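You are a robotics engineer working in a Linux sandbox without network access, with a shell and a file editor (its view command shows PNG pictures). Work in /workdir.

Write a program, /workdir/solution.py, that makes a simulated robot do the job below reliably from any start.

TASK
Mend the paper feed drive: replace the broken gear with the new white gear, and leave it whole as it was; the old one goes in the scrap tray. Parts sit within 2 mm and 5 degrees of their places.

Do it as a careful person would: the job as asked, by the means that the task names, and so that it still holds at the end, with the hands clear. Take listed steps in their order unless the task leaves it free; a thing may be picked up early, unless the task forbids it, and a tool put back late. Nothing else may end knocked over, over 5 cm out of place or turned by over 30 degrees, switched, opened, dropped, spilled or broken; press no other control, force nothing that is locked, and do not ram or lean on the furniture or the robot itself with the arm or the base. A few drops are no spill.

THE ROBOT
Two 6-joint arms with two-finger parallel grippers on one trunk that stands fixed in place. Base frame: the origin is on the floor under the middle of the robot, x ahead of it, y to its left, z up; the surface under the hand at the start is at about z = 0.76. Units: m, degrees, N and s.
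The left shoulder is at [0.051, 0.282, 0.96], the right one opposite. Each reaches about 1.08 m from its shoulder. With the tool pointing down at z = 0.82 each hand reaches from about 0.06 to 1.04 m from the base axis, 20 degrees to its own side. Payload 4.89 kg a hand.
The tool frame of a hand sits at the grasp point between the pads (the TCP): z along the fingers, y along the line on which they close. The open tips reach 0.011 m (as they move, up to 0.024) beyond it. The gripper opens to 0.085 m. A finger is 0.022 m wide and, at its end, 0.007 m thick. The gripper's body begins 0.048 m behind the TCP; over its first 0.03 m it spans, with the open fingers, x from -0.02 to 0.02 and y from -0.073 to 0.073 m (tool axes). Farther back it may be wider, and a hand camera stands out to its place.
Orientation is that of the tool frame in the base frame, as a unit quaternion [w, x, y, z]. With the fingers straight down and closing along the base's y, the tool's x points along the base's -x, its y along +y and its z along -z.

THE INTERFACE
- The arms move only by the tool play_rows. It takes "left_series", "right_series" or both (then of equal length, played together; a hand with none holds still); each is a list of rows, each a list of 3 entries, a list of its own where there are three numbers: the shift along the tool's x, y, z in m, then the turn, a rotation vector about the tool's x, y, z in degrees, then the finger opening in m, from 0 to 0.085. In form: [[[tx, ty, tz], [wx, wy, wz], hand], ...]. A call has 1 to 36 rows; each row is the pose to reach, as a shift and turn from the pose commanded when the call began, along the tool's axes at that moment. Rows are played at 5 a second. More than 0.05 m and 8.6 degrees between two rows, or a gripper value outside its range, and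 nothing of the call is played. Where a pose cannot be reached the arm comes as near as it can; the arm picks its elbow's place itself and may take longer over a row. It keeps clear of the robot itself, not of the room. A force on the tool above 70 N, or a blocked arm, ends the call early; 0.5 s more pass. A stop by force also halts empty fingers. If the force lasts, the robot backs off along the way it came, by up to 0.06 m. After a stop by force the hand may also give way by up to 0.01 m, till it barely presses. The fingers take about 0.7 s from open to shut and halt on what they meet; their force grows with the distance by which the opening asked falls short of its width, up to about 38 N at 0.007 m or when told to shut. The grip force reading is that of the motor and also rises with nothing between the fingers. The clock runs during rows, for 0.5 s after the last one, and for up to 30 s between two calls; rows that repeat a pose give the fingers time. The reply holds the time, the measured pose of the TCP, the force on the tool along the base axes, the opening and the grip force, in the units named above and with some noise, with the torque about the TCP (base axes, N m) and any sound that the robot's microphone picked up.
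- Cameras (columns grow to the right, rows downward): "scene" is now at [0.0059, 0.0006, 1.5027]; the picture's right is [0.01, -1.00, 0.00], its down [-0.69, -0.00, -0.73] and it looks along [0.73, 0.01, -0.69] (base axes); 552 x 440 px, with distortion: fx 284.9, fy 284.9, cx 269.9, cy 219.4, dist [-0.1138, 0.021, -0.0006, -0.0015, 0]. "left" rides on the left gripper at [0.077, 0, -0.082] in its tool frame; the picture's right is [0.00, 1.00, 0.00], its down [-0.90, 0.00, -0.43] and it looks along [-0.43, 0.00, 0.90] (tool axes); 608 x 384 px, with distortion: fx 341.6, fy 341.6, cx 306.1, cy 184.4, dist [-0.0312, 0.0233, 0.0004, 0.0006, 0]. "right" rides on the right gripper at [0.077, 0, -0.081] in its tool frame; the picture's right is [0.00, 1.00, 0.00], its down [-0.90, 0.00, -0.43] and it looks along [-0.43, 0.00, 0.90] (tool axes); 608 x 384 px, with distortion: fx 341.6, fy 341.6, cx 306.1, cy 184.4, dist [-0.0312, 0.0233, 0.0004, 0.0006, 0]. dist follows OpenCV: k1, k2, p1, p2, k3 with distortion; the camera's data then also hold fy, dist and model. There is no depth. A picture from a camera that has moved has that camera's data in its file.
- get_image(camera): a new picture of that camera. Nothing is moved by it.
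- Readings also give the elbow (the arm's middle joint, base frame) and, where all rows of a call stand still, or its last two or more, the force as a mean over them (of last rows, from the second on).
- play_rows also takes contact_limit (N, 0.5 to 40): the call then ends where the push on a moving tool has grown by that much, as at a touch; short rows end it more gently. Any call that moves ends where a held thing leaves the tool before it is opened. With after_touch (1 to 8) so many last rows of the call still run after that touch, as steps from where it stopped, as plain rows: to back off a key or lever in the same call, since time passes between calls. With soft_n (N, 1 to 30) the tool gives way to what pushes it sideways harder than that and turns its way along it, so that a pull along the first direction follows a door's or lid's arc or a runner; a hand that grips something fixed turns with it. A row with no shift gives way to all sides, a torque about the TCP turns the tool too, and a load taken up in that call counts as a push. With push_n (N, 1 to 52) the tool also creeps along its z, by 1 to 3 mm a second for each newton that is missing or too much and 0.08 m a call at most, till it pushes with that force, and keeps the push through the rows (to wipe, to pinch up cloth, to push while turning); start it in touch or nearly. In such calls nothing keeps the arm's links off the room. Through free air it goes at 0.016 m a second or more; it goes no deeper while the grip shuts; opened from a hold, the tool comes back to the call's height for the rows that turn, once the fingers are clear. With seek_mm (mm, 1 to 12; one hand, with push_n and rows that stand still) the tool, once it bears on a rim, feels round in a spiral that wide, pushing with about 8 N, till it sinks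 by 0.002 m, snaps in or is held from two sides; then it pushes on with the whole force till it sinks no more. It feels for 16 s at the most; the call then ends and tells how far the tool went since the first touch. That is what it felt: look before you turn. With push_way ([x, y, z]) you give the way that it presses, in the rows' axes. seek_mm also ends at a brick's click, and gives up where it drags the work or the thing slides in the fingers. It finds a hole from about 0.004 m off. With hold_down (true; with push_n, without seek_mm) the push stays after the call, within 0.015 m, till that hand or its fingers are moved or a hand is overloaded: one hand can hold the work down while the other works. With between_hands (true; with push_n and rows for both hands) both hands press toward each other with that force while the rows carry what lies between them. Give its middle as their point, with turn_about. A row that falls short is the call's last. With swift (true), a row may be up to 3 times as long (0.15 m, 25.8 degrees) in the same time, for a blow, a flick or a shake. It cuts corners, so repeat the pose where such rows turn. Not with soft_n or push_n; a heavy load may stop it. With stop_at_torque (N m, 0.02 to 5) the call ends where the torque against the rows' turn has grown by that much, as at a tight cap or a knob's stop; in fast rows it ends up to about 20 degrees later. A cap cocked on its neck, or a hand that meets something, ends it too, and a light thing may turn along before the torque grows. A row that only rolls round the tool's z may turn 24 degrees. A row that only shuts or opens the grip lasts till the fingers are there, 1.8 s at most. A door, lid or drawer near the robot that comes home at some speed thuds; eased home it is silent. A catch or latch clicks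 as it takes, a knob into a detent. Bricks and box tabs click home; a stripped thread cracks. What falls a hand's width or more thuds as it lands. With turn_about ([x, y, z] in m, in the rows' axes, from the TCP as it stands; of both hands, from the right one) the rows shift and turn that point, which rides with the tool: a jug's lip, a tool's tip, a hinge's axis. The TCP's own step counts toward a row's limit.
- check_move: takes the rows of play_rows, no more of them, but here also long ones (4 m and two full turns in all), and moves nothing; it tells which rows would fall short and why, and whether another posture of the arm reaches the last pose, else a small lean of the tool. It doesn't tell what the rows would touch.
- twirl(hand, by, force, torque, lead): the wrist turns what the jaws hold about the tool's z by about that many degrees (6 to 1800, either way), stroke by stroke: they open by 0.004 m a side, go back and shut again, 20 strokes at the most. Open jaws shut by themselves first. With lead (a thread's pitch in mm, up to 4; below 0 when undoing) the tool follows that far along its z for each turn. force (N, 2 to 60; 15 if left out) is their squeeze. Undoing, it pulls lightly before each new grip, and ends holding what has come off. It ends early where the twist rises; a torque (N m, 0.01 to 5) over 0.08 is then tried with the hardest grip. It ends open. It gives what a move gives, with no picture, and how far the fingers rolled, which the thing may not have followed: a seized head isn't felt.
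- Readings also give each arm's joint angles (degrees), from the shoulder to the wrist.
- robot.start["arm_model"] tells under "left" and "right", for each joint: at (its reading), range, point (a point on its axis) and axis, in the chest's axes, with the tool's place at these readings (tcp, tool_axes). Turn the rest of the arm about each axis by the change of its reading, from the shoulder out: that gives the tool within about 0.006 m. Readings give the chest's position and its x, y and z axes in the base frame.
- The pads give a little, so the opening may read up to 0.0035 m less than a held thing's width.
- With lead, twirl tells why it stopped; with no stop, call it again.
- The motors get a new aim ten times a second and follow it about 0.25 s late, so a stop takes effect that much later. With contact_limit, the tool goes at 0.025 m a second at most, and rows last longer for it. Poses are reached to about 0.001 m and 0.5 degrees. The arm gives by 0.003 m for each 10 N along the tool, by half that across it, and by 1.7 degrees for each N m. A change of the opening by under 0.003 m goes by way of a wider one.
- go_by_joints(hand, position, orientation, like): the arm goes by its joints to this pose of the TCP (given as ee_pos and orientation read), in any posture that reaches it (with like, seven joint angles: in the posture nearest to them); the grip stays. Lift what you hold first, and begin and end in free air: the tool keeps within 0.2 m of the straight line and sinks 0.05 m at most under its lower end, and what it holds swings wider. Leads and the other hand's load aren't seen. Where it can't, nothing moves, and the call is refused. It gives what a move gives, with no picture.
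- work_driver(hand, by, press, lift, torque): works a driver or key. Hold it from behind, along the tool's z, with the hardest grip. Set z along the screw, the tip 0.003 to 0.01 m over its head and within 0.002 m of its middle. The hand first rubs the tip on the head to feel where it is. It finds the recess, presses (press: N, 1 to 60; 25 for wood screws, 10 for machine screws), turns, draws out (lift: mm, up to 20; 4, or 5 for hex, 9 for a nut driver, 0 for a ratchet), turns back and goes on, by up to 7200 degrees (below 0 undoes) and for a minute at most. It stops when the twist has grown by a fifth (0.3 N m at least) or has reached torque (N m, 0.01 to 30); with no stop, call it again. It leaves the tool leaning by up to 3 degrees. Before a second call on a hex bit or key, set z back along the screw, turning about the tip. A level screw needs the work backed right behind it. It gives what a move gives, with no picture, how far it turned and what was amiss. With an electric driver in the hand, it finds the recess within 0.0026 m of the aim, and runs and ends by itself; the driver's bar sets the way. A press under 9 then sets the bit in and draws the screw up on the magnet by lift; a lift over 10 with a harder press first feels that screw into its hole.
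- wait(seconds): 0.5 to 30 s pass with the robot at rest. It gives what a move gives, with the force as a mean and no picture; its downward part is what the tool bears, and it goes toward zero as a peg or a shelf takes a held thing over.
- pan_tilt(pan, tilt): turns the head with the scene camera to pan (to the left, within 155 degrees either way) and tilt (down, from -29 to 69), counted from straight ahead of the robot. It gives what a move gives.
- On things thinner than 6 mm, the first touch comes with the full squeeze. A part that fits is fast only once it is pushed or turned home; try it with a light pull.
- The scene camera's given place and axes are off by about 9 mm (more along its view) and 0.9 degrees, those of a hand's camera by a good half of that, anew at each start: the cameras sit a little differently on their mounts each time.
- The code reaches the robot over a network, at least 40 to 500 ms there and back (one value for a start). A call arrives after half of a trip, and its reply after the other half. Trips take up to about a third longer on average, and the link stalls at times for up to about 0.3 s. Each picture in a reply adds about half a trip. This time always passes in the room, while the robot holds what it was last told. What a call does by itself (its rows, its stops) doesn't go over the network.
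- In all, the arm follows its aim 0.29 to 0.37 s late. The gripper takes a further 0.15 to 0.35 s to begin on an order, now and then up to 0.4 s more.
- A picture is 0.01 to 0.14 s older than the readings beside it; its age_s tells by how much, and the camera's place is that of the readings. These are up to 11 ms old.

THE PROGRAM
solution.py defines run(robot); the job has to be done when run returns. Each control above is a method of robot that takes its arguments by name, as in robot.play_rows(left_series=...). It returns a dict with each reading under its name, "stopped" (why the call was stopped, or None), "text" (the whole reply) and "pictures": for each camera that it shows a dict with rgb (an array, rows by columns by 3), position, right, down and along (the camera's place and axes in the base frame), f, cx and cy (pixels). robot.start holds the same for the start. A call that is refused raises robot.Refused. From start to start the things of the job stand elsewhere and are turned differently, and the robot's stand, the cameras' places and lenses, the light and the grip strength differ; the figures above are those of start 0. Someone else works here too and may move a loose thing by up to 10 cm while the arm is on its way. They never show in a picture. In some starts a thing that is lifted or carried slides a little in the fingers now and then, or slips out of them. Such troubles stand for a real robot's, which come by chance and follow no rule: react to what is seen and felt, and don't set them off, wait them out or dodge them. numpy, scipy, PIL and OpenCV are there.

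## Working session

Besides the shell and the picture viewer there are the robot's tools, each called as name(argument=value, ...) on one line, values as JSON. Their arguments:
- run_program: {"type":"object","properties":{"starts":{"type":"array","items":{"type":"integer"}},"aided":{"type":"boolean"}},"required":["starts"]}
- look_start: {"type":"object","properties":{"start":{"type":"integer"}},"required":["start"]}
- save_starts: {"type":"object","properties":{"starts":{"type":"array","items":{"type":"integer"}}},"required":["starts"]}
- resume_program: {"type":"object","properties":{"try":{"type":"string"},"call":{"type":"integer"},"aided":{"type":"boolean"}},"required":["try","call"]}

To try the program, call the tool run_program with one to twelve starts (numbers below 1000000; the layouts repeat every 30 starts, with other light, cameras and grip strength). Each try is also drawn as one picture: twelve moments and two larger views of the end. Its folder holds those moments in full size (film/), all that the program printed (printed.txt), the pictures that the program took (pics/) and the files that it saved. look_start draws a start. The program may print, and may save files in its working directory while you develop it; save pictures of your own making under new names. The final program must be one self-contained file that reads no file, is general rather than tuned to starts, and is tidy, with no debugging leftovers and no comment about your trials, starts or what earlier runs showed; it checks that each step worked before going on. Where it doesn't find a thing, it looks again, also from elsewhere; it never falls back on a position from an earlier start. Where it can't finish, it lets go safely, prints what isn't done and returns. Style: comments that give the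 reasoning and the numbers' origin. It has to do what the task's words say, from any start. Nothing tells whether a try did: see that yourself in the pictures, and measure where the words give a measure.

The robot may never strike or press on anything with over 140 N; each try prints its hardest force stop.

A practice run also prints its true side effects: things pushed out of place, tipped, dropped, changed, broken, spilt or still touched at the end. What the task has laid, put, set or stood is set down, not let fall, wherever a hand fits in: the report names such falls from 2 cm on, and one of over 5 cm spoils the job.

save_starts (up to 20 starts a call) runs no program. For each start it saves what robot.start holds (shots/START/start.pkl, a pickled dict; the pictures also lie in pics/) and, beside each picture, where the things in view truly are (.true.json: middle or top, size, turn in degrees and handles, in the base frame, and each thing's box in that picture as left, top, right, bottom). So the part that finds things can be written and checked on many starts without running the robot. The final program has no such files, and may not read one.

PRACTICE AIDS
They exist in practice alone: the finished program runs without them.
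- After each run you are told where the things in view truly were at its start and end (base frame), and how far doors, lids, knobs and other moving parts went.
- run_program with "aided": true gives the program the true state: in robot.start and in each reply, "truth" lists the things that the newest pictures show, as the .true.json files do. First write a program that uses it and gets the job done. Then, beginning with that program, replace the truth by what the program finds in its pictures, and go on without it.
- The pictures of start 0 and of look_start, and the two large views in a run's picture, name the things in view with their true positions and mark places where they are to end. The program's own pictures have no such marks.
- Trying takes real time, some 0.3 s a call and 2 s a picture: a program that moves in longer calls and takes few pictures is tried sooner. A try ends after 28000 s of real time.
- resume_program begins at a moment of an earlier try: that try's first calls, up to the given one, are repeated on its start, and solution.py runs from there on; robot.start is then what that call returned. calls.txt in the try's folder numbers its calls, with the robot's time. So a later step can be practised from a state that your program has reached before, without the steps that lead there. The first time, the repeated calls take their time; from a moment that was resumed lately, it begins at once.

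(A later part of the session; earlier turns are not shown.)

```bash
cd /workdir && cat s2_things.py
```

```text
# ---------------------------------------------------------------- the things on the bench
# Each thing has a pose and tells its solid columns, so that the hand can keep clear of it.

# Hue, saturation and least value, wide enough for the cameras' casts and the table's sheen.
TEAL, BROWN, RED = ((165, 204), (0.12, 1), 30), ((14, 36), (0.28, 1), 40), ((-15, 12), (0.3, 1), 40)
BLUE, BEIGE, WHITE = ((206, 245), (0.18, 1), 30), ((31, 60), (0.18, 0.55), 60), ((0, 360), (0, 0.17), 80)


def column(pose, half_x, half_y, radius, top, slope=0):
    """A column whose plan is a rectangle grown by `radius`; `top` is above the pose (mm) and may slope along x."""
    return np.r_[pose.p[:2], np.radians(pose.yaw), half_x * MM, half_y * MM, radius * MM, slope, pose.p[2] + top * MM]


def bareness(views, patches):
    """For each patch of points on the table, the share of them that some view shows bare."""
    return np.max([view.sample(view.project(patches), view.coloured(TEAL)) for view in views], axis=0).mean(-1)


class Support:
    """A thing that parts are taken from and put on. It stands level, its frame `level` mm over the table.

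    What lies within `extent` (mm) of that frame is on it; it looks the same turned by `symmetry` degrees.
    It is sought within `leeway` (mm) of patches of its `colour` that have its `areas` (mm2), and counts as
    found where its `colours` correlate with the picture by `sure`, which other things do not reach."""
    anchor = np.zeros(3)  # the middle of its patch of colour
    pose = None

    def bears(self, part):
        return bool(np.all(np.abs(self.pose.inv()(part.pose.p)) < np.array(self.extent) * MM))

    def is_at(self, pose):
        """Does the pose differ from the known one by no more than pictures from afar and from close by do?"""
        return pose is not None and pose.near(self.pose, 10, 5)

    def spot(self, view):
        """Try the colour model on every patch of its colour, turned every way. Returns pose and score."""
        found = [(None, 0.0)]
        for middle in view.patches(self.colour, TABLE_Z + self.level * MM + self.anchor[2], self.areas):
            if 0.3 < middle[0] < 1.1 and abs(middle[1]) < 0.7:
                shifted = self.colours - np.r_[self.anchor, 0, 0, 0]
                pose, score = search_colours(view, Pose(middle), shifted, (self.leeway, self.leeway, 0, 0, 0, 180))
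                found.append((pose * Pose(-self.anchor), score * self.is_real(view, pose * Pose(-self.anchor))))
        return best(found)

    def is_real(self, view, pose):
        return True

    def refine(self, view):
        """Its pose as seen from close by, or None if it is not there. What is fixed stays as it is."""
        return self.pose


class Drive(Support):
    """Its frame is the middle of the plate's top; y runs from the blue gear to the motor's pinion."""
    name, level, extent, symmetry = "drive", 42, (35, 77, 10), 360
    colour, areas, leeway, sure = BLUE, (200, 4000), 12, 0.62
    LAST, MIDDLE, FIRST, MOTOR = (flat(0, y, 1) for y in (-32.5, -3.7, 22.8, 48.4))
    anchor = LAST((0, 0, 0.018))
    # How far the bare table reaches behind it, strip by strip along y; the leaflet needs 60 to stay clear of it.
    STRIPS = np.arange(-720, 721, 60)
    room = np.full(len(STRIPS), 60)
    colours = np.vstack([
        paint((80, 84, 88), FIRST(circle(17, 5, 20)[:11]), FIRST(circle(4, 12, 6))),  # black gear
        paint((170, 155, 90), MOTOR(circle(3.8, 4, 8))),  # brass pinion
        paint((180, 155, 60), line((-31.8, 40, 0), (-31.8, 68, 0), 3)),  # yellow label
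        paint((55, 57, 60), lattice((-6.5, 6.5), (-85, -73, 73, 85), (2.7, 2.7))),  # clamps
        paint((130, 138, 140), rectangle(26, 67, 0, 0, 10)),  # plate
        paint((100, 125, 175), LAST(circle(19, 18, 20)), LAST(circle(13, 18, 10))),  # blue gear
        paint((170, 160, 125), MIDDLE(circle(16.5, 11.7, 20)[:11]), MIDDLE(circle(4, 22, 6)))])  # broken gear

    def is_real(self, view, pose):
        """The leaflet has a drawing of it, but that has paper all round, not table or tray."""
        pixels = view.project(pose(rectangle(60, 112, -42, 0, 10)[:, :3]))
        return view.sample(pixels, view.coloured(TEAL) + view.coloured(RED)).sum() > 0.5 * view.shows(pixels).sum()

    @staticmethod
    def edges(eye):
        """Label, plate and clamps: they show with the cover on or off."""
        x, y = eye[:2] / MM
        edges = [line((-29.9, 40, 0), (-29.9, 67, 0))] + [line((-33.2, y, 0), (-30.4, y, 0), 1) for y in (38.5, 69)]
        for s in (1, -1):
            edges += [line((34.2 * s, -69, z), (34.2 * s, 69, z), 3) for z in ((0, -1.9) if s * x > 36 else (0,))]
            z = 2.7 if s * y > 70 else 0
            edges.append(line((-8, 71.1 * s, z), (8, 71.1 * s, z), 1.5))
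            for t in (1, -1):
                if s * y < 77:
                    edges.append(line((12 * t, 76 * s, 0), (28 * t, 76 * s, 0)))
                z = 2.7 if t * x < 9 else 0
                edges.append(line((9 * t, 72 * s, z), (9 * t, (85 if z else 75) * s, z)))
        return np.vstack(edges)

    def calibrate(self, views):
        """From views of several sides: the camera's true place on the hand, the drive's pose, the share met.

        An error of the mount turns with the hand while the drive stays, so the two come apart."""
        matches = []
        for view in views:
            pose, _ = search_colours(view, self.pose, self.colours, (28, 28, 28, 0, 0, 8))
            pose, _ = search_edges([view], pose, self.edges, (4, 4, 8, 0, 0, 2), 2)
            pose, _ = fit([view], pose, self.edges, (5, 5, 5, 1, 1, 1))
            matches.append(find_edges(view, pose, self.edges, 1.5, 2))

        def residuals(step):
            for view in views:
                view.remount(step[:6])
            return misfit(views, self.pose.nudged(step[6:]), matches)

        step = np.zeros(12)
        for scale in (20, 5, 1, 0.4, 0.4):
            step, share = solve(residuals, matches, step, (5, 5, 9, 0.6, 0.6, 0.6, 20, 20, 0.3, 0.05, 0.05, 5), scale)
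            if scale <= 1:
                matches = [find_edges(view, self.pose.nudged(step[6:]), self.edges, 1.5, 2) for view in views]
        return step[:6], self.pose.nudged(step[6:]), share

    def measure_room(self, views, tray):
        """The strips are sampled 15 mm wider on each side and count 10 mm short, so no corner is missed.

        What the tray hides, up to 20 mm round it, is table too."""
        cells = self.pose([[lattice(x, y + np.arange(-45, 46, 10), -self.level) for x in range(70, 301, 10)]
                           for y in self.STRIPS])
        hidden = np.all(np.abs(tray.pose.inv()(cells)) < np.array((70, 85, 10)) * MM, axis=-1)
        bare = np.maximum(bareness(views, cells[..., None, :]), hidden).mean(-1) > 0.75
        self.room = np.maximum(60, 50 + 10 * np.cumprod(bare, axis=1).sum(1))

    def way_out(self, part):
        """The shift that draws a gear out from under the plate's edge, should it have rolled there."""
        x, y, z = self.pose.inv()(part.pose.p) / MM
        return self.pose.R[:, 0] * np.sign(x) * max(0, 62 - abs(x)) * MM * (z < -10 and abs(y) < 100)

    def columns(self):
        parts = [(Pose(), 45, 96, 0, -36), (Pose(), 35, 77, 0, 0), (Pose(), 20, 90, 0, -2),  # base, plate, stands
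                 (self.LAST, 0, 0, 2, 30), (self.MIDDLE, 0, 0, 2, 24.5),  # shafts
                 (self.FIRST, 0, 0, 20.5, 6), (self.FIRST, 0, 0, 7.5, 17), (self.MOTOR, 0, 0, 7, 9)]
        parts += [(flat(x, y, 0), 2, 2, 0, 7) for x in (23, -23) for y in (57, -57)]  # the cover's posts
        parts += [(flat(0, y, 0), 9, 8, 0, 8) for y in (79, -79)]  # clamps and their bolts
        # Where the bare table ends, the leaflet may stand: it leans back by 26 degrees and is 270 high.
        parts += [(flat(x + 70, y, -self.level), 70, 30, 0, 155, 2) for x, y in zip(self.room, self.STRIPS)]
        return [column(self.pose * where, *size) for where, *size in parts]


class Board(Support):
    """The peg board, 137 square. Its frame is the middle of its top."""
    name, level, extent, symmetry = "peg board", 6, (68, 68, 10), 90
    colour, areas, leeway, sure = BROWN, (6000, 26000), 20, 0.72
    PEGS = [flat(x, y, 0) for x in (38.1, -38.1) for y in (38.1, -38.1)]
    colours = np.vstack([paint((140, 98, 65), rectangle(62, 62, 0, 0, 10), rectangle(18, 18, 0, 0, 12)),
                         paint(TABLE_RGB, rectangle(77, 77, -6, 0, 10))])

    @staticmethod
    def edges(eye):
        """The outline of its top, the lower edge of each side that faces the camera, and the pegs' sides."""
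        top = rectangle(68.7, 68.7, 0, 6)
        outward = np.where(np.abs(top[:, :3]) > 67 * MM, np.sign(top[:, :3]), 0)
        lower = top[outward @ eye > 68 * MM] - np.r_[6 * MM * UP, 0, 0, 0]
        feet = [peg.p / MM + side * unit(np.cross(UP, eye - peg.p)) for peg in Board.PEGS for side in (2, -2)]
        return np.vstack([top, lower] + [line(foot, foot + 8 * UP, 1) for foot in feet])

    def refine(self, view):
        """The hand hides much of it, so a fit may settle a peg's width off; several starts compete."""
        rough, _ = search_edges([view], self.pose, self.edges, (14, 14, 0, 0, 0, 6))
        starts = [self.pose] + [rough * flat(x, y, 0) for x in (-3, 0, 3) for y in (-3, 0, 3)]
        pose, share = best(fit([view], start, self.edges, (4, 4, 1, 0, 0, 2), (5, 3, 2, 1.5)) for start in starts)
        return pose.at_height_of(self.pose) if share > 0.55 else None

    def columns(self):
        return [column(self.pose, 68, 68, 0, 0)] + [column(self.pose * peg, 0, 0, 2, 10) for peg in self.PEGS]


class Tray(Support):
    """The scrap tray, 100 x 130 with sloping walls. Its frame is the middle of its floor."""
    name, level, extent, symmetry = "scrap tray", 4, (45, 60, 25), 180
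    colour, areas, leeway, sure = RED, (4000, 20000), 20, 0.68
    anchor = UP * 0.015
    colours = np.vstack([paint((190, 75, 75), rectangle(46, 61, 20, 0, 10), rectangle(15, 30, 0, 0, 15)),
                         paint(TABLE_RGB, rectangle(55, 70, 20, 0, 10))])

    def refine(self, view):
        """From close by its ends may be hidden, so the old pose stays unless a new one is clearly better."""
        pose, score = search_colours(view, self.pose, self.colours, (20, 20, 0, 0, 0, 6))
        if score < colour_score(view, self.pose, np.zeros((1, 6)), self.colours)[0] + 0.05:
            pose = self.pose
        return pose if score > 0.45 else None

    def columns(self):
        walls = [(flat(45 * s, 0, 0), 5, 65) for s in (1, -1)] + [(flat(0, 60 * s, 0), 50, 5) for s in (1, -1)]
        return [column(self.pose, 50, 65, 0, 0)] + [column(self.pose * where, *half, 0, 20) for where, *half in walls]


class Part:
    """A loose part. `pose` is where it was last seen; `lost` says that it is not there any more.

    The pads may take it from its `spins` (degrees), `shifts` beside its middle and `depths` past its
    `waist` (mm); `rests` are the tilts at which it can be left standing."""
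    pose, lost = None, False

    def grips(self):
        """Each way to hold it as it lies, as (cost, grip).

        The pads stay parallel to its axis; deep, straight and central grips hold best."""
        for spin, lean in product(self.spins, range(-180, 180, 5)):
            R = downward(spin, lean)
            hand = self.pose * Pose(R=R)
            if not workable(lean_of(hand)) or abs(roll_of(hand)) > 35:
                continue
            slant = max(abs(lean_of(hand)), abs(roll_of(hand)))
            for (cost, width, height, past), shift, spare in product(self.bites(lean), self.shifts, (13, 7)):
                middle = turn(UP, spin) @ (shift, 0, height)
                pose = Pose((middle - R[:, 2] * (tip_reach(width) - past)) * MM, R)
                x, _, z = pose.inv()(self.outline).T / MM
                if np.all(z > np.where(np.abs(x) < 22, -24, -42)):  # clear of the fingers' links and the body
                    yield cost + slant / 5 + abs(shift) / 5 + (13 - spare) / 3, Grip(pose, width, width + spare)

    def bites(self, lean):
        """Where the pads may bite: cost, its width there, the height, and how far the tips go past that."""
        return [((self.depths[0] - past) / 4, self.width, self.waist, past) for past in self.depths]

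    def rest(self, grip):
        """The least of the tilts at which it can be left on the table in this grip, or None."""
        return min((tilt for tilt in self.rests if workable(lean_of(grip.pose) + tilt)), key=abs, default=None)


class Gear(Part):
    """A gear of module 0.8, in mm from the middle of its foot: a boss, the wheel, a hub or pinion on top."""
    spins, shifts = range(-180, 180, 15), (0,)
    rests = *range(-70, 71, 5), 180  # up to 70 degrees it tips onto its boss; beyond, it may stay on its rim
    distance = 0.16  # from which single teeth show well

    def __init__(self, name, colour, teeth, under, face, height):
        self.name, self.colour, self.teeth, self.height = name, colour, teeth, height
        self.under, self.face = under, face
        self.radius, self.width, self.waist = 0.4 * teeth + 0.12, 0.8 * teeth - 1, (under + face) / 2
        # How far the tips pass the wheel's middle; the deepest ends 1.8 mm above the foot.
        self.depths = [self.waist - 1.8] + [past for past in (10, 7, 5, 3.5) if past < self.waist - 3]
        self.outline = np.vstack([circle(self.radius + 1, under, 16), circle(self.radius + 1, face, 16),
                                  circle(4.3, 0, 6), circle(7.5, height, 6)])

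    def bites(self, lean):
        """Where there is no room round the wheel, hub or boss will do; they are 12 and 9 thick."""
        ends = {0: [(12, 12, self.face + 2, 0)], -180: [(12, 9, self.under - 2, 0)]}
        return super().bites(lean) + ends.get(lean, [])

    def columns(self):
        tops = self.pose(self.outline)[:, 2] / MM
        wheel, hub = self.pose((0, 0, self.waist * MM)), self.pose((0, 0, self.height * MM))
        return [column(Pose((*wheel[:2], 0)), 0, 0, self.radius + 1, tops[:32].max()),
                column(Pose((*hub[:2], 0)), 0, 0, 7.5, tops.max())]

    def side(self, eye):
        """The heights of the wheel's face and of the bore's end on the side that is turned to the eye."""
        return (self.face, self.height) if eye[2] > self.waist * MM else (self.under, 0)

    def edges(self, eye):
        """Tip, flank, root and flank of each tooth, with a tooth on the x axis; the bore, weighted thrice."""
        out, (face, end) = circle(1, 0, 4 * self.teeth) / MM, self.side(eye)
        radius = self.radius + np.resize([1.0, 0, -0.6, 0], (len(out), 1))
        way = np.cross(UP, out) + np.resize([0, -2.5, 0, 2.5], (len(out), 1)) * out
        teeth = np.hstack([(out * radius + UP * face) * MM, unit(way)])
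        return np.vstack([teeth] + [ring(2, end, 16)] * 3)

    def tooth_waves(self, view, pose, steps):
        """The beat of tooth and gap, as a complex number for each nudged pose and each tooth.

        Its angle tells where in its pitch the tooth stands; if all agree, the sum's size nears 1."""
        face, _ = self.side(pose.inv()(view.camera.p))
        rim, inside = circle(self.radius + 0.1, face, 4 * self.teeth), circle(self.radius - 2.5, face, self.teeth)
        pixels = view.project(pose.scatter(steps, np.vstack([rim, inside])))
        rim, inside = np.split(view.sample(pixels, view.smooth), [4 * self.teeth], axis=1)
        unlike = np.linalg.norm(rim.reshape(len(steps), -1, 4, 3) - inside[:, :, None], axis=-1)
        wave, seen = -unlike @ np.array([1, 1j, -1, -1j]), view.shows(pixels[:, :4 * self.teeth:4])
        return seen * wave / (np.abs(wave) + 6) / np.maximum(seen.sum(1, keepdims=True), 0.7 * self.teeth)

    def measure(self, view, guess, span):
        """The pose near the guess, and how sure that is: the share of edges met, if beat and colour agree."""
        def beat(steps, stage):
            # At first only neighbouring teeth need be in step; in the end, all of them.
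            sectors = np.linspace(0, self.teeth, max(1, 8 >> stage), endpoint=False).astype(int)
            return np.abs(np.add.reduceat(self.tooth_waves(view, guess, steps), sectors, axis=1)).sum(1)

        def attempt():
            pose, strength = search(beat, guess, span, (0.6, 0.6, 1.2, 3, 3, 1))
            phase = np.angle(self.tooth_waves(view, pose, np.zeros((1, 6))).sum(), deg=True) / self.teeth
            slack = np.minimum(span, (3, 3, 3, 6, 6, 0)) + (0, 0, 0, 0, 0, 1)
            pose, share = fit([view], pose * flat(0, 0, 0, phase), self.edges, slack, (2, 1.5, 1.5, 1), 0.5)
            colour = view.sample(view.project(pose(circle(15, self.waist))), view.coloured(self.colour)).mean()
            # A gear is round: its turn is kept as it was guessed.
            return pose * flat(0, 0, 0, (pose.inv() * guess).yaw), share * (strength > 0.35 and colour > 0.3)

        # The beat has side peaks half a pitch off, so several searches compete.
        return best(attempt() for _ in range(3))

    def standing(self, view):
        if abs(unit(self.pose.inv()(view.camera.p))[2]) < 0.6:
            return self.pose, 1  # so nearly edge on, the teeth hide each other
        if self.pose.tilt > 0.1:
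            return self.measure(view, self.pose, (5, 5, 4, 4, 4, 0))
        pose, share = self.measure(view, self.pose, (8, 8, 1.5, 0, 0, 0))
        return pose.at_height_of(self.pose), share

    def placed(self, view):
        return self.measure(view, self.pose, (5, 5, 5, 3, 3, 0))

    def held(self, view):
        """The pads centre it and square it; it can slide between them, and swing about their line."""
        across = self.pose.R.T @ view.camera.R[:, 0]
        spin = flat(0, 0, 0, np.degrees(np.arctan2(-across[0], across[1])))
        pose, share = self.measure(view, self.pose * spin, (8, 1.2, 14, 2, 14, 0))
        return pose * spin.inv(), share

    def glimpses(self, view):
        """Where it may lie, the likeliest first: round patches of its colour and size, and its last place."""
        grid = lattice(np.arange(-300, 301, 4), np.arange(-300, 301, 4), 0) + view.on_level(view.K[:2, 2], 0.795)
        probes = np.vstack([circle(10, 0, 6), circle(15, 0, 10), circle(30, 0, 16)])
        found = view.sample(view.project(grid[:, None] + probes), view.coloured(self.colour))
        away = np.hypot(*(grid - self.pose.p)[:, :2].T)
        scores = np.maximum(found[:, :16].mean(1) - found[:, 16:].mean(1) - away / 0.5, 0.5 * (away < 3 * MM))
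        guesses = []
        while scores.max() > 0.3 and len(guesses) < 3:
            guesses.append(Pose(grid[scores.argmax()]))
            scores[np.linalg.norm(grid - guesses[-1].p, axis=1) < 30 * MM] = 0
        return guesses

    def identify(self, views, guess):
        """Its pose however it lies, given a point near its wheel: first the rough ring, then the single teeth.

        The wheel looks alike from both sides; the height of the bore's end tells which one is up.
        Each view has a vote on that, and so has the bore as all views show it together."""
        rings = np.vstack([circle(self.radius - 0.3, 0, 24), circle(self.radius - 6, 0, 12)])
        maps = [np.dstack([view.roughness(), view.coloured(self.colour)]) for view in views]
        blurred = [[cv2.GaussianBlur(each, (0, 0), width) for each in maps] for width in (3, 2, 1, 1, 1)]

        def ring_score(steps, stage):
            found = sum(view.sample(view.project(guess.scatter(steps, rings)), each)
                        for view, each in zip(views, blurred[stage]))
            return found[:, :24, 0].mean(1) + 0.5 * (found[:, 24:, 1] - found[:, 24:, 0]).mean(1)

        face, _ = search(ring_score, guess, (35, 35, 32, 60, 60, 0), (3, 3, 5, 12, 12, 1))
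        view = min(views, key=lambda view: angle_between(unit(view.camera.p - face.p), face.R[:, 2]))
        ways = []
        for side, height, end in 2 * ((Pose(), self.face, self.height), (OVER, self.under, 0)):
            pose, share = self.measure(view, face * side * flat(0, 0, -height), (2.5, 2.5, 4, 9, 9, 0))
            _, bore = fit(views, pose, lambda eye: ring(2, end, 24), (1, 1, 0.5, 0, 0, 0), (2, 1.5, 1), 0.5)
            votes = sum(self.measure(each, pose, (2, 2, 3, 4, 4, 0))[1] for each in views)
            ways.append(((pose, share), bore + votes, pose * flat(0, 0, height) * side))
            face = best(ways)[2]
        return best(ways)[0]


class Cover(Part):
    """The clear cover, 54 x 120 x 36, in mm from the middle of its rim."""
    name, width, waist, distance = "cover", 54, 22, 0.2
    spins, shifts, depths = (90, -90), (0, 15, -15, 45, -45), (16, 10, 4, -4)
    rests = 0, 90, -90, 180  # on its rim, on end or on its roof
    outline = lattice((-27, 0, 27), np.linspace(-60, 60, 9), (0, 36))

    def columns(self):
        points = self.pose(self.outline).astype(np.float32) / MM
        middle, (width, length), yaw = cv2.minAreaRect(points[:, :2].copy())
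        return [column(flat(*middle, 0, yaw), width / 2, length / 2, 0, points[:, 2].max())]

    @staticmethod
    def edges(eye):
        """Its outline and, seen through it, its walls' inner edges, where pictures show these rounded edges."""
        x, y = eye[:2] / MM
        edges = [rectangle(25.4, 58.8, 34.2, 4, 4)]
        for s in (1, -1):
            if s * x > 27:
                edges.append(line((26.9 * s, -58, 1.4), (26.9 * s, 58, 1.4)))
            else:
                edges += [line((26.8 * s, -57, 37.4), (26.8 * s, 57, 37.4)),
                          line((25.2 * s, -56, 1.4), (25.2 * s, 56, 1.4), 4)]
            if s * y > 60:
                edges.append(line((-25, 61 * s, 1.4), (25, 61 * s, 1.4), 1))
            else:
                edges += [line((-24, 59.3 * s, 37.4), (24, 59.3 * s, 37.4), 1),
                          line((-23, 58.4 * s, 1.4), (23, 58.4 * s, 1.4), 4)]
            edges += [line((25.7 * s, 61 * t, 2), (25.7 * s, 61 * t, 33))
                      for t in (1, -1) if (s * x > 27) != (t * y > 60)]
        # From its open side it looks much the same.
        edges = np.vstack(edges)
        return edges if eye[2] > 18 * MM else edges * (1, 1, -1, 1, 1, -1) + (0, 0, 36 * MM, 0, 0, 0)

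    def measure(self, view, guess, span):
        """Inner and outer edges are easily mixed up, so several starts compete."""
        starts = [guess] + [search_edges([view], guess, self.edges, span, width)[0] for width in (3, 6)]
        return best(fit([view], pose, self.edges, np.minimum(span, 3)) for pose in starts)

    def standing(self, view):
        return self.measure(view, self.pose, (8, 8, 0, 0, 0, 5) if self.pose.tilt < 1 else (4, 4, 4, 4, 4, 4))

    def placed(self, view):
        return self.measure(view, self.pose, (3, 3, 5, 2, 2, 2))

    def held(self, view):
        return self.measure(view, self.pose, (0.8, 8, 14, 8, 0.8, 0.8))

    def glimpses(self, view):
        """The best match on the table within 12 cm, and its last place."""
        last = flat(*self.pose((0, 0, 18 * MM))[:2] / MM, TABLE_Z / MM, self.pose.yaw)
        return [search_edges([view], last, self.edges, (120, 120, 0, 0, 0, 25))[0], last]

    def identify(self, views, guess):
        """It stands level on the table, lies askew on top of something, or has hardly moved."""
        ways = (guess, (30, 30, 0, 0, 0, 20)), (guess.raised(35), (35, 25, 25, 20, 40, 20)), (self.pose, (9,) * 6)
        finds = []
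        for (start, span), width in product(ways, (4, 8)):
            rough, _ = search_edges(views, start, self.edges, span, width)
            finds.append(search_edges(views, rough, self.edges, np.minimum(span, 9)))
        pose, score = best(finds)
        return pose, 3 * score  # a true match scores a fifth or more, clutter an eighth
```

```bash
cd /workdir && cat s3_arm.py s9_debug.py s9_drop.py sumup.sh; ls runs | tail -20
```

```text
# ---------------------------------------------------------------- the arms

class Setback(Exception):
    """A step did not go as planned; the transfer goes on from a fresh look."""


class Stuck(Exception):
    """Nothing more can be tried."""


def beside(points, columns):
    """For each point and column: how far (mm) the point is outside the column's plan, and how far along its x (m)."""
    x, y, yaw, half_x, half_y, radius, _, _ = columns.T
    dx, dy = points[:, :1] - x, points[:, 1:2] - y
    ahead, aside = dx * np.cos(yaw) + dy * np.sin(yaw), dy * np.cos(yaw) - dx * np.sin(yaw)
    u, v = np.abs(ahead) - half_x, np.abs(aside) - half_y
    return (np.where((u > 0) & (v > 0), np.hypot(u, v), np.maximum(u, v)) - radius) / MM, ahead


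def rise(points, columns, near, over):
    """How far the points must rise to be `over` above all columns that are nearer than `near` (all in mm)."""
    (gap, ahead), (half_x, _, _, slope, top) = beside(points, columns), columns.T[3:]
    top = top + slope * np.minimum(ahead + near * MM, half_x)
    return np.max((top - points[:, 2:]) / MM + over, where=gap < near, initial=0)


def between(stops, step):
    """Poses from stop to stop, at most `step` mm and 7 degrees apart. The heading never passes 180."""
    way, stops = [], [np.r_[pose.p, heading_of(pose), lean_of(pose), roll_of(pose)] for pose in stops]
    for a, b in zip(stops, stops[1:]):
        count = int(max(np.linalg.norm((b - a)[:3]) / MM / step, np.linalg.norm((b - a)[3:]) / 7)) + 1
        way += [Pose(each[:3], downward(*each[3:])) for each in np.linspace(a, b, count + 1)[1:]]
    return way


class Arm:
    """One arm. `aim` is the pose last commanded and `pose` the one measured; widths are in mm."""

    def __init__(self, robot, side):
        self.robot, self.side, self.sign = robot, side, 1 if side == "left" else -1
        self.note(robot.start)
        self.aim, self.opening = self.pose, 85
        self.mount, self.cast = np.zeros(6), None
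        # The part held, the grip on it, and how often it failed to seat in this grip.
        self.load, self.grip, self.misses = None, None, 0
        self.heard = ""

    def note(self, reply):
        w, x, y, z = reply[self.side + "_orientation"]
        self.pose = Pose(reply[self.side + "_ee_pos"], Rotation.from_quat([x, y, z, w]).as_matrix())
        self.width, self.pull = reply[self.side + "_grip_width"] / MM, -reply[self.side + "_ft_force"][2]

    def reaches(self, tool, slack=0):
        """From the arm model: upper arm and forearm span 817 mm, of which 14 less `slack` are kept in hand.

        The wrist's joints lie 0.242 m behind the TCP, 0.133 m beside the arm's plane and 0.1 m apart;
        the first of them must stay 0.1 m above the table."""
        wrist = tool.p - 0.242 * tool.R[:, 2] - (0.06, 0.42 * self.sign, 0.96)
        bearing = np.arctan2(wrist[1], wrist[0]) + self.sign * np.arcsin(min(1, 0.133 / np.hypot(*wrist[:2])))
        out = np.array([np.cos(bearing), np.sin(bearing), 0])
        joint = wrist - 0.1 * unit(np.cross(tool.R[:, 2], np.cross(UP, out)))
        return (np.hypot(joint @ out, joint[2]) / MM < 817 - 14 + slack and abs(heading_of(tool)) < 137 + slack
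                and 0.96 + joint[2] > TABLE_Z + 0.1 - slack * MM)

    def points(self, opening):
        """The hand, on its way from its present width to `opening`, and its load, in the tool frame."""
        if self.load:
            return np.vstack([hand_points(self.width, self.width), self.grip.pose.inv()(self.load.outline)])
        return hand_points(min(self.width, opening), max(self.width, opening))

    def height_over(self, tool):
        return (self.pose.p[2] - tool.p[2]) / MM

    def look(self):
        """A new view. The first is an overview of the table, and gives the camera's cast."""
        picture = self.robot.get_image(camera=self.side)["pictures"][self.side]
        if self.cast is None:
            self.cast = colour_cast(picture["rgb"])
        return View(picture, self.width, self.mount, self.cast)

    def play(self, poses, **options):
        """One call of play_rows. Returns whether all of it was played."""
        steps = [self.aim.step_to(pose) for pose in poses]
        rows = [[(step[:3] * MM).tolist(), step[3:].tolist(), self.opening * MM] for step in steps]
        reply = self.robot.play_rows(**{self.side + "_series": rows}, **options)
        self.note(reply)
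        self.heard += "".join(line for line in reply["text"].splitlines() if line.startswith("heard"))
        done = not reply["stopped"] and "out of reach" not in reply["text"]
        self.aim = poses[-1] if done and "push_n" not in options else self.pose
        if self.load:
            part, part.pose = self.load, self.pose * self.grip.pose.inv()
            if self.width < self.grip.width - 5 or "left the tool" in reply["text"]:
                self.load, part.lost, part.pose = None, True, part.pose.at_height_of(Pose(TABLE_Z * UP))
                raise Setback(f"the {part.name} slipped out of the fingers")
        return done

    def move(self, *goals, step=30, rest=1, **options):
        """Through the goals in rows of `step` mm, then `rest` rows to settle. Returns whether it got there."""
        stops = [self.aim, *goals]
        poses = between(stops, step) + stops[-1:] * rest
        return all(self.play(poses[i:i + 36], **options) for i in range(0, len(poses), 36))

    def align(self, tolerance):
        """The joints stick and slip by a millimetre or two: take most of what is left as the aim's error."""
        goal = self.aim
        for _ in range(3):
            if self.pose.near(goal, tolerance, 0.7):
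                break
            self.aim = goal.nudged(0.7 * goal.step_to(self.pose))
            self.move(goal, step=2)

    def spread(self, opening):
        self.opening = opening
        self.move(rest=3)

# ================================================================ development only
import builtins, pickle, time, traceback
np.set_printoptions(suppress=True, linewidth=220, precision=1, floatmode='fixed')
LOG=[]; TRUTH={}; STATE=dict(n=0,job=None,calls=0)
NAMES={'cover':'clear gear cover','blue gear':'blue gear','broken gear':'broken gear','white gear':'white gear','peg board':'gear peg board','scrap tray':'scrap tray'}
def dbg(*a):
    with open('debug.txt','a') as f: builtins.print(*a,file=f)
def print(*a):
    dbg('##',*a)
    if a[0].startswith("Stop"): builtins.print(*a)
def true_err(name,pose):
    t=TRUTH.get(NAMES.get(name))
    if not t or not pose: return ''
    h={'cover':18,'blue gear':13.5,'broken gear':11,'white gear':11}.get(name,0)
    e=(pose((0,0,h*MM))-t['centre'])/MM
    return 'err %s true tilt %s yaw %s'%(e if h else e[:2],t['tilt'],t['yaw']+90)
def ps(p): return 'None' if not p else '%s yaw %.1f tilt %.1f'%(p.p/MM,p.yaw,p.tilt)
class Spy:
    def __init__(s,robot): s.r=robot; s.start=robot.start; s.Refused=robot.Refused
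    def play_rows(s,**k):
        STATE['calls']+=1; r=s.r.play_rows(**k); STATE['reply']=r; return r
    def get_image(s,camera):
        STATE['calls']+=1; r=s.r.get_image(camera=camera); STATE['n']+=1
        for t in r.get('truth') or []:
            if 'centre' in t: TRUTH[t['name']]=t
        job=STATE['job']; arm=job.arm
        LOG.append(dict(n=STATE['n'],side=camera,w=arm.width,mount=arm.mount,cast=arm.cast,pic={k:v for k,v in r['pictures'][camera].items() if k!='rgb'},truth=r.get('truth'),
            by=[f.name for f in traceback.extract_stack()[-7:-2]],
            poses={t.name:(t.pose.p,t.pose.R) for t in job.parts+job.supports if t.pose},after={}))
        return r
def wrap_method(cls,name,after):
    f=getattr(cls,name)
    def g(self,*a,**k):
        t=time.process_time(); r=f(self,*a,**k); after(self,r,time.process_time()-t,*a,**k); return r
    setattr(cls,name,g)
def _play(arm,r,t,poses,**o):
    R=STATE['reply']
    extra=[l[:70] for l in R['text'].split('\n') if not l.startswith(('left_','right_','chest','head','time_s','left joints','right joints'))]
    dbg('   ',STATE['calls'],arm.side[0],traceback.extract_stack()[-5].name,traceback.extract_stack()[-6].name,'t%.0f'%R['time_s'],len(poses),arm.pose.p/MM,'h%.0f'%heading_of(arm.pose),'e',(arm.pose.p-poses[-1].p)/MM,'F',np.array(R[arm.side+'_ft_force']),'w%.1f'%arm.width,*extra)
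wrap_method(Arm,'play',_play)
def _measure(kind):
    def f(self,r,t,*a):
        pose,share=r
        if LOG and pose: LOG[-1]['after'][self.name]=(pose.p,pose.R,share)
        dbg('  pic',STATE['n'],kind,self.name,ps(pose),'share %.2f'%share,'step',self.pose.step_to(pose) if pose else '',true_err(self.name,pose),'%.1fs'%t)
    return f
for c in (Gear,Cover):
    for k in ('standing','placed','held','identify'):
        if hasattr(c,k): wrap_method(c,k,_measure(k))
    if hasattr(c,'glimpses'): wrap_method(c,'glimpses',lambda s,r,t,*a:dbg('  pic',STATE['n'],'glimpses',s.name,[(g.p/MM).round().tolist() for g in r],TRUTH.get(NAMES[s.name],{}).get('centre'),'%.1fs'%t))
for c in (Board,Tray): wrap_method(c,'refine',lambda s,r,t,*a:dbg('  pic',STATE['n'],'refine',s.name,ps(r),s.pose.step_to(r) if r else '',true_err(s.name,r)))
wrap_method(Support,'spot',lambda s,r,t,*a:dbg('  spot',s.name,'%.2f'%r[1],ps(r[0]),true_err(s.name,r[0])))
wrap_method(Drive,'calibrate',lambda s,r,t,v:dbg('  CAL',len(v),r[0],ps(r[1]),'share %.2f'%r[2],'%.1fs'%t))
wrap_method(Job,'plan',lambda s,r,t,part,*a:dbg('PLAN',part.name,'none' if not r else ' '.join(map(str,(r[0].side,'h%.0f'%heading_of(part.pose*r[1].pose),type(a[0]).__name__,'lean%.0f'%lean_of(part.pose*r[1].pose),'roll%.0f'%roll_of(part.pose*r[1].pose),'rho%.0f'%lean_of(r[1].pose),r[1].pose.p/MM,'w%.0f/%.0f'%(r[1].width,r[1].opening)))),'%.1fs'%t))
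wrap_method(Job,'__init__',lambda s,r,t,*a:STATE.update(job=s))
_run=run
def run(robot):
    try: _run(Spy(robot))
    finally: pickle.dump(LOG,open('log.pkl','wb'))

# simulated slips: the fingers open for a moment on the way
DROP=dict(rng=None,done=set(),step=0)
CHANCE=[0.25,0.6,0.35,0.6,0.5,0.2,0]
_travel=Job.travel; _bring=Job.bring
def bring(self,part,goal,**k):
    if DROP['rng'] is None: DROP['rng']=np.random.default_rng(int(abs(self.board.pose.p[0])*1e7))
    DROP['armed']=DROP['rng'].random()<CHANCE[DROP['step']]
    _bring(self,part,goal,**k); DROP['step']+=1
def travel(self,goal,opening=85):
    arm=self.arm
    if arm.load and DROP['armed']:
        DROP['armed']=False; rng=DROP['rng']; part=arm.load
        way=between([arm.aim,goal],10); _travel(self,Pose(np.r_[rng.normal(0,0.003,2),0])*way[int(np.clip(rng.uniform(*WHERE),0,1)*(len(way)-1))])
        arm.load=None; arm.opening=85; d=unit((goal.p-arm.aim.p)*(1,1,0))
        arm.move(Pose(arm.aim.p+d*0.03*rng.uniform(0,1)+UP*0.035,arm.aim.R),step=5,rest=2)
        part.lost=True; part.pose=part.pose.at_height_of(Pose(TABLE_Z*UP)); arm.look(); dbg('## DROP',part.name,ps(part.pose),{k:v for k,v in TRUTH[NAMES[part.name]].items() if k in('centre','tilt','yaw')})
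        raise Setback('dropped')
    _travel(self,goal,opening)
WHERE=(-0.5,1.5)
Job.travel=travel; Job.bring=bring
#!/bin/bash
cd /workdir; date
for r in runs/$1_*; do o=$(grep -E "## (Going|Stop|DROP|The hand)" $r/debug.txt | sed 's/## Going on from a fresh look: the //' | sed -E "s#\[[^]]*\] yaw [-0-9.]+ tilt [0-9.]+ ##; s#.(centre|yaw).: ##g; s#\#\# ##" | grep -v "dropped" | cut -c1-80 | tr '\n' '|'); [ -n "$o" ] && echo "$r: $o"; done
python3 - $1 <<'F'
import glob,re,sys,numpy as np
for f in sorted(glob.glob('runs/%s*/debug.txt'%sys.argv[1])):
    for l in open(f):
        m=re.search(r'pic (\d+) (held|placed|standing|identify) (\w+ ?\w*) \[.*tilt ([\d.]+) share ([\d.]+) step \[(.*?)\] err \[(.*?)\] true tilt (\d+)',l)
        if m:
            s=np.array(m.group(6).split(),float); e=np.array(m.group(7).split(),float); sh=float(m.group(5))
            bad=sh>0.5 and (np.abs(e).max()>3.2 or abs(float(m.group(4))-float(m.group(8)))>6)
            if bad or sh<0.56 or (m.group(2)=='held' and (np.abs(s[:3]).max()>6 or np.abs(s[3:]).max()>6)): print(f[9:-10],*m.group(1,2,3,5),'tilt',m.group(4),m.group(8),'step',s,'err',e,'BAD'*bool(bad))
F
044_start190
044_start191
044_start192
044_start193
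044_start194
044_start195
044_start196
044_start197
044_start198
045_start189
046_start199
046_start200
046_start201
046_start202
046_start203
046_start204
046_start205
046_start206
046_start207
046_start208
```

```bash
cd /workdir && grep -n -B14 -A8 "did not get round" runs/046_start201/debug.txt | cut -c1-220; echo ------; grep -n -B16 -A8 "did not go home" runs/046_start199/debug.txt | cut -c1-220
```

```text
114-    107 r lower put t242 3 [739.9 -32.5 825.3] h90 e [ -0.3   0.0 -23.5] F [-0.2 -1.6  1.5] w38.6 the right tool went since the first touch: [-0.0004, -0.0001, -0.0232] stopped in row 3 (right hand): it sank and bear
115-    108 r lower put t244 3 [739.9 -32.5 825.3] h90 e [0.0 0.0 4.4] F [-0.9 -2.0  8.4] w38.6
116-    109 r spread let_go t246 3 [739.9 -32.5 825.3] h90 e [0.0 0.0 4.4] F [-0.6  0.1 -0.2] w52.5
117-    110 r let_go put t248 8 [739.8 -32.9 865.1] h90 e [ 0.2 -0.1  0.2] F [0.0 0.3 0.8] w52.8
118-  pic 35 placed white gear [739.2 -32.8 803.1] yaw -75.2 tilt 0.2 share 0.90 step [-0.6 -0.1 -1.3 -0.2  0.6 -0.0] err [-0.8  0.2  0.1] true tilt 0 yaw 12.0 0.2s
119-## Done: fit the white gear.
120-PLAN blue gear none 0.2s
121-PLAN blue gear right h75 Stand lean40 roll0 rho-140 [-3.0 11.1  1.9] w44/57 1.7s
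122-    112 r travel travel t254 13 [609.4 297.8 817.0] h75 e [ 0.6  1.0 -1.4] F [-0.2 -0.2  0.4] w56.3
123-  pic 36 standing blue gear [619.0 335.3 786.8] yaw -0.0 tilt 179.7 share 1.00 step [0.0 0.0 0.0 0.0 0.0 0.0] err [-39.0 -29.7   0.3] true tilt 180 yaw 201.0 0.0s
124-    114 r take bring t257 11 [616.6 323.9 785.1] h75 e [ 0.6 -0.3  0.3] F [-0.6  0.8 -0.6] w56.3
125-    115 r spread take t260 3 [616.7 323.6 785.4] h75 e [ 0.7 -0.6  0.6] F [ 1.5 -0.8  1.3] w0.1
126-    116 r spread take t262 3 [616.6 324.8 784.7] h75 e [ 0.6  0.6 -0.1] F [ 0.4 -0.4  0.1] w57.0
127-    117 r take bring t264 7 [609.4 296.4 818.0] h75 e [ 0.6 -0.4 -0.4] F [ 0.1 -0.5 -0.3] w57.0
128:## Going on from a fresh look: the fingers did not get round the blue gear.
129-    118 r travel travel t268 16 [500.0 334.6 985.2] h0 e [-0.0 -0.7 -0.5] F [0.4 0.2 0.1] w85.1
130-  spot peg board 0.82 [680.7 235.0 766.0] yaw -79.4 tilt 0.0 err [ 1.7 -1.0] true tilt 0 yaw 11.0
131-  spot scrap tray 0.00 None 
132-  pic 37 glimpses blue gear [[634.0, 360.0, 795.0]] [0.658, 0.365, 0.773] 0.1s
133-    120 r travel travel t274 26 [ 498.0 -499.4 1080.8] h0 e [-2.0  0.6  0.8] F [-0.2 -0.3  0.1] w85.1
134-    121 l travel travel t279 22 [628.9 366.1 865.8] h125 e [-0.5 -0.6  3.0] F [-0.3  0.5  0.2] w85.1
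135-    123 l travel travel t283 15 [638.7 365.6 860.4] h50 e [-0.6 -0.6  3.0] F [ 0.1 -0.4 -0.3] w85.1
136-    125 l travel travel t287 12 [641.5 359.3 865.5] h-0 e [-0.7 -0.7  2.7] F [ 0.3 -0.7  0.6] w85.1
------
161-    148 r lower put t362 14 [790.9  18.9 829.5] h90 e [-0.5  0.8  4.3] F [-6.5 -0.4  9.4] w54.1
162-    149 r lower put t363 2 [791.0  19.0 829.4] h90 e [-0.4  0.9  4.7] F [-5.6 -0.8  8.9] w54.1
163-    150 r holds_fast lower t365 3 [790.9  19.0 829.4] h90 e [-0.5  0.9  4.1] F [-1.8  0.0  5.4] w54.1
164-    151 r holds_fast lower t366 3 [790.9  19.0 829.4] h90 e [-0.5  0.9  3.5] F [-2.9  0.1  5.4] w54.1
165-    152 r holds_fast lower t368 3 [790.9  19.0 829.5] h90 e [-0.5  0.9  3.0] F [-3.3  0.4  3.6] w54.1
166-    153 r holds_fast lower t369 3 [790.9  18.9 829.7] h90 e [-0.5  0.8  2.6] F [-2.1  1.9  2.1] w54.1
167-    154 r holds_fast lower t370 3 [791.0  18.9 829.8] h90 e [-0.4  0.8  2.1] F [-3.6  0.3  2.6] w54.1
168-    155 r holds_fast lower t372 3 [791.0  18.9 830.0] h90 e [-0.4  0.8  1.7] F [-3.4  1.5  1.1] w54.1
169-    156 r holds_fast lower t373 3 [791.0  18.9 830.0] h90 e [-0.4  0.8  1.1] F [-0.8  2.8  2.1] w54.1
170-    157 r holds_fast lower t375 3 [790.7  19.1 830.3] h90 e [-0.7  1.0  0.8] F [-1.2  1.0  0.5] w54.1
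171-    158 r holds_fast lower t376 3 [790.9  19.2 830.4] h90 e [-0.5  1.1  0.3] F [-3.6 -1.0  0.8] w54.1
172-    159 r holds_fast lower t377 3 [791.0  19.3 830.7] h90 e [-0.4  1.2  0.0] F [-3.9 -0.7  0.0] w54.1
173-    160 r holds_fast lower t379 3 [790.9  19.0 831.1] h90 e [-0.5  0.9 -0.2] F [-3.7  1.9 -1.5] w54.1
174-    161 r holds_fast lower t380 3 [790.8  19.0 831.3] h90 e [-0.6  0.9 -0.6] F [-1.2  2.9 -1.8] w54.1
175-    162 r holds_fast lower t382 3 [791.1  19.1 832.9] h90 e [-0.3  1.0  0.4] F [-0.4  4.0 -1.8] w54.1
176-    163 r put bring t384 10 [791.5  17.6 875.7] h91 e [ 0.1 -0.5 -0.0] F [ 0.3 -0.4 -0.6] w54.1
177:## Going on from a fresh look: the cover did not go home.
178-    164 r travel travel t386 5 [791.5  17.6 875.8] h91 e [ 0.1 -0.5 -0.4] F [ 0.1  0.4 -0.2] w54.1
179-  pic 44 held cover [791.1  18.3 848.1] yaw 0.5 tilt 1.1 share 0.70 step [ 0.0 -1.0  2.5 -0.6  1.3  0.1] err [ 0.4 -0.5 -0.9] true tilt 2 yaw 1.0 0.3s
180-    166 r lower put t390 12 [790.6  19.2 842.1] h91 e [-0.1  0.4  0.5] F [0.0 0.3 0.3] w54.1
181-    167 r lower put t394 14 [790.1  18.7 828.3] h90 e [-0.6 -0.1  5.7] F [-0.8 -0.4  0.2] w54.1 heard: snap stopped in row 14 (right hand): the force on the tool changed by as mu
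182-    168 r spread let_go t396 3 [790.1  18.7 828.3] h90 e [0.0 0.0 0.0] F [-0.5 -0.3  0.0] w67.4
183-    169 r let_go put t398 8 [789.6  20.1 872.3] h90 e [-0.3  1.5  0.0] F [ 0.2 -0.7  0.1] w67.4
184-## Done: refit the cover.
185-    170 r travel travel t403 17 [ 604.3  -56.5 1002.7] h-0 e [-2.4 -0.3 -0.2] F [-0.4  0.3  0.0] w85.3
```

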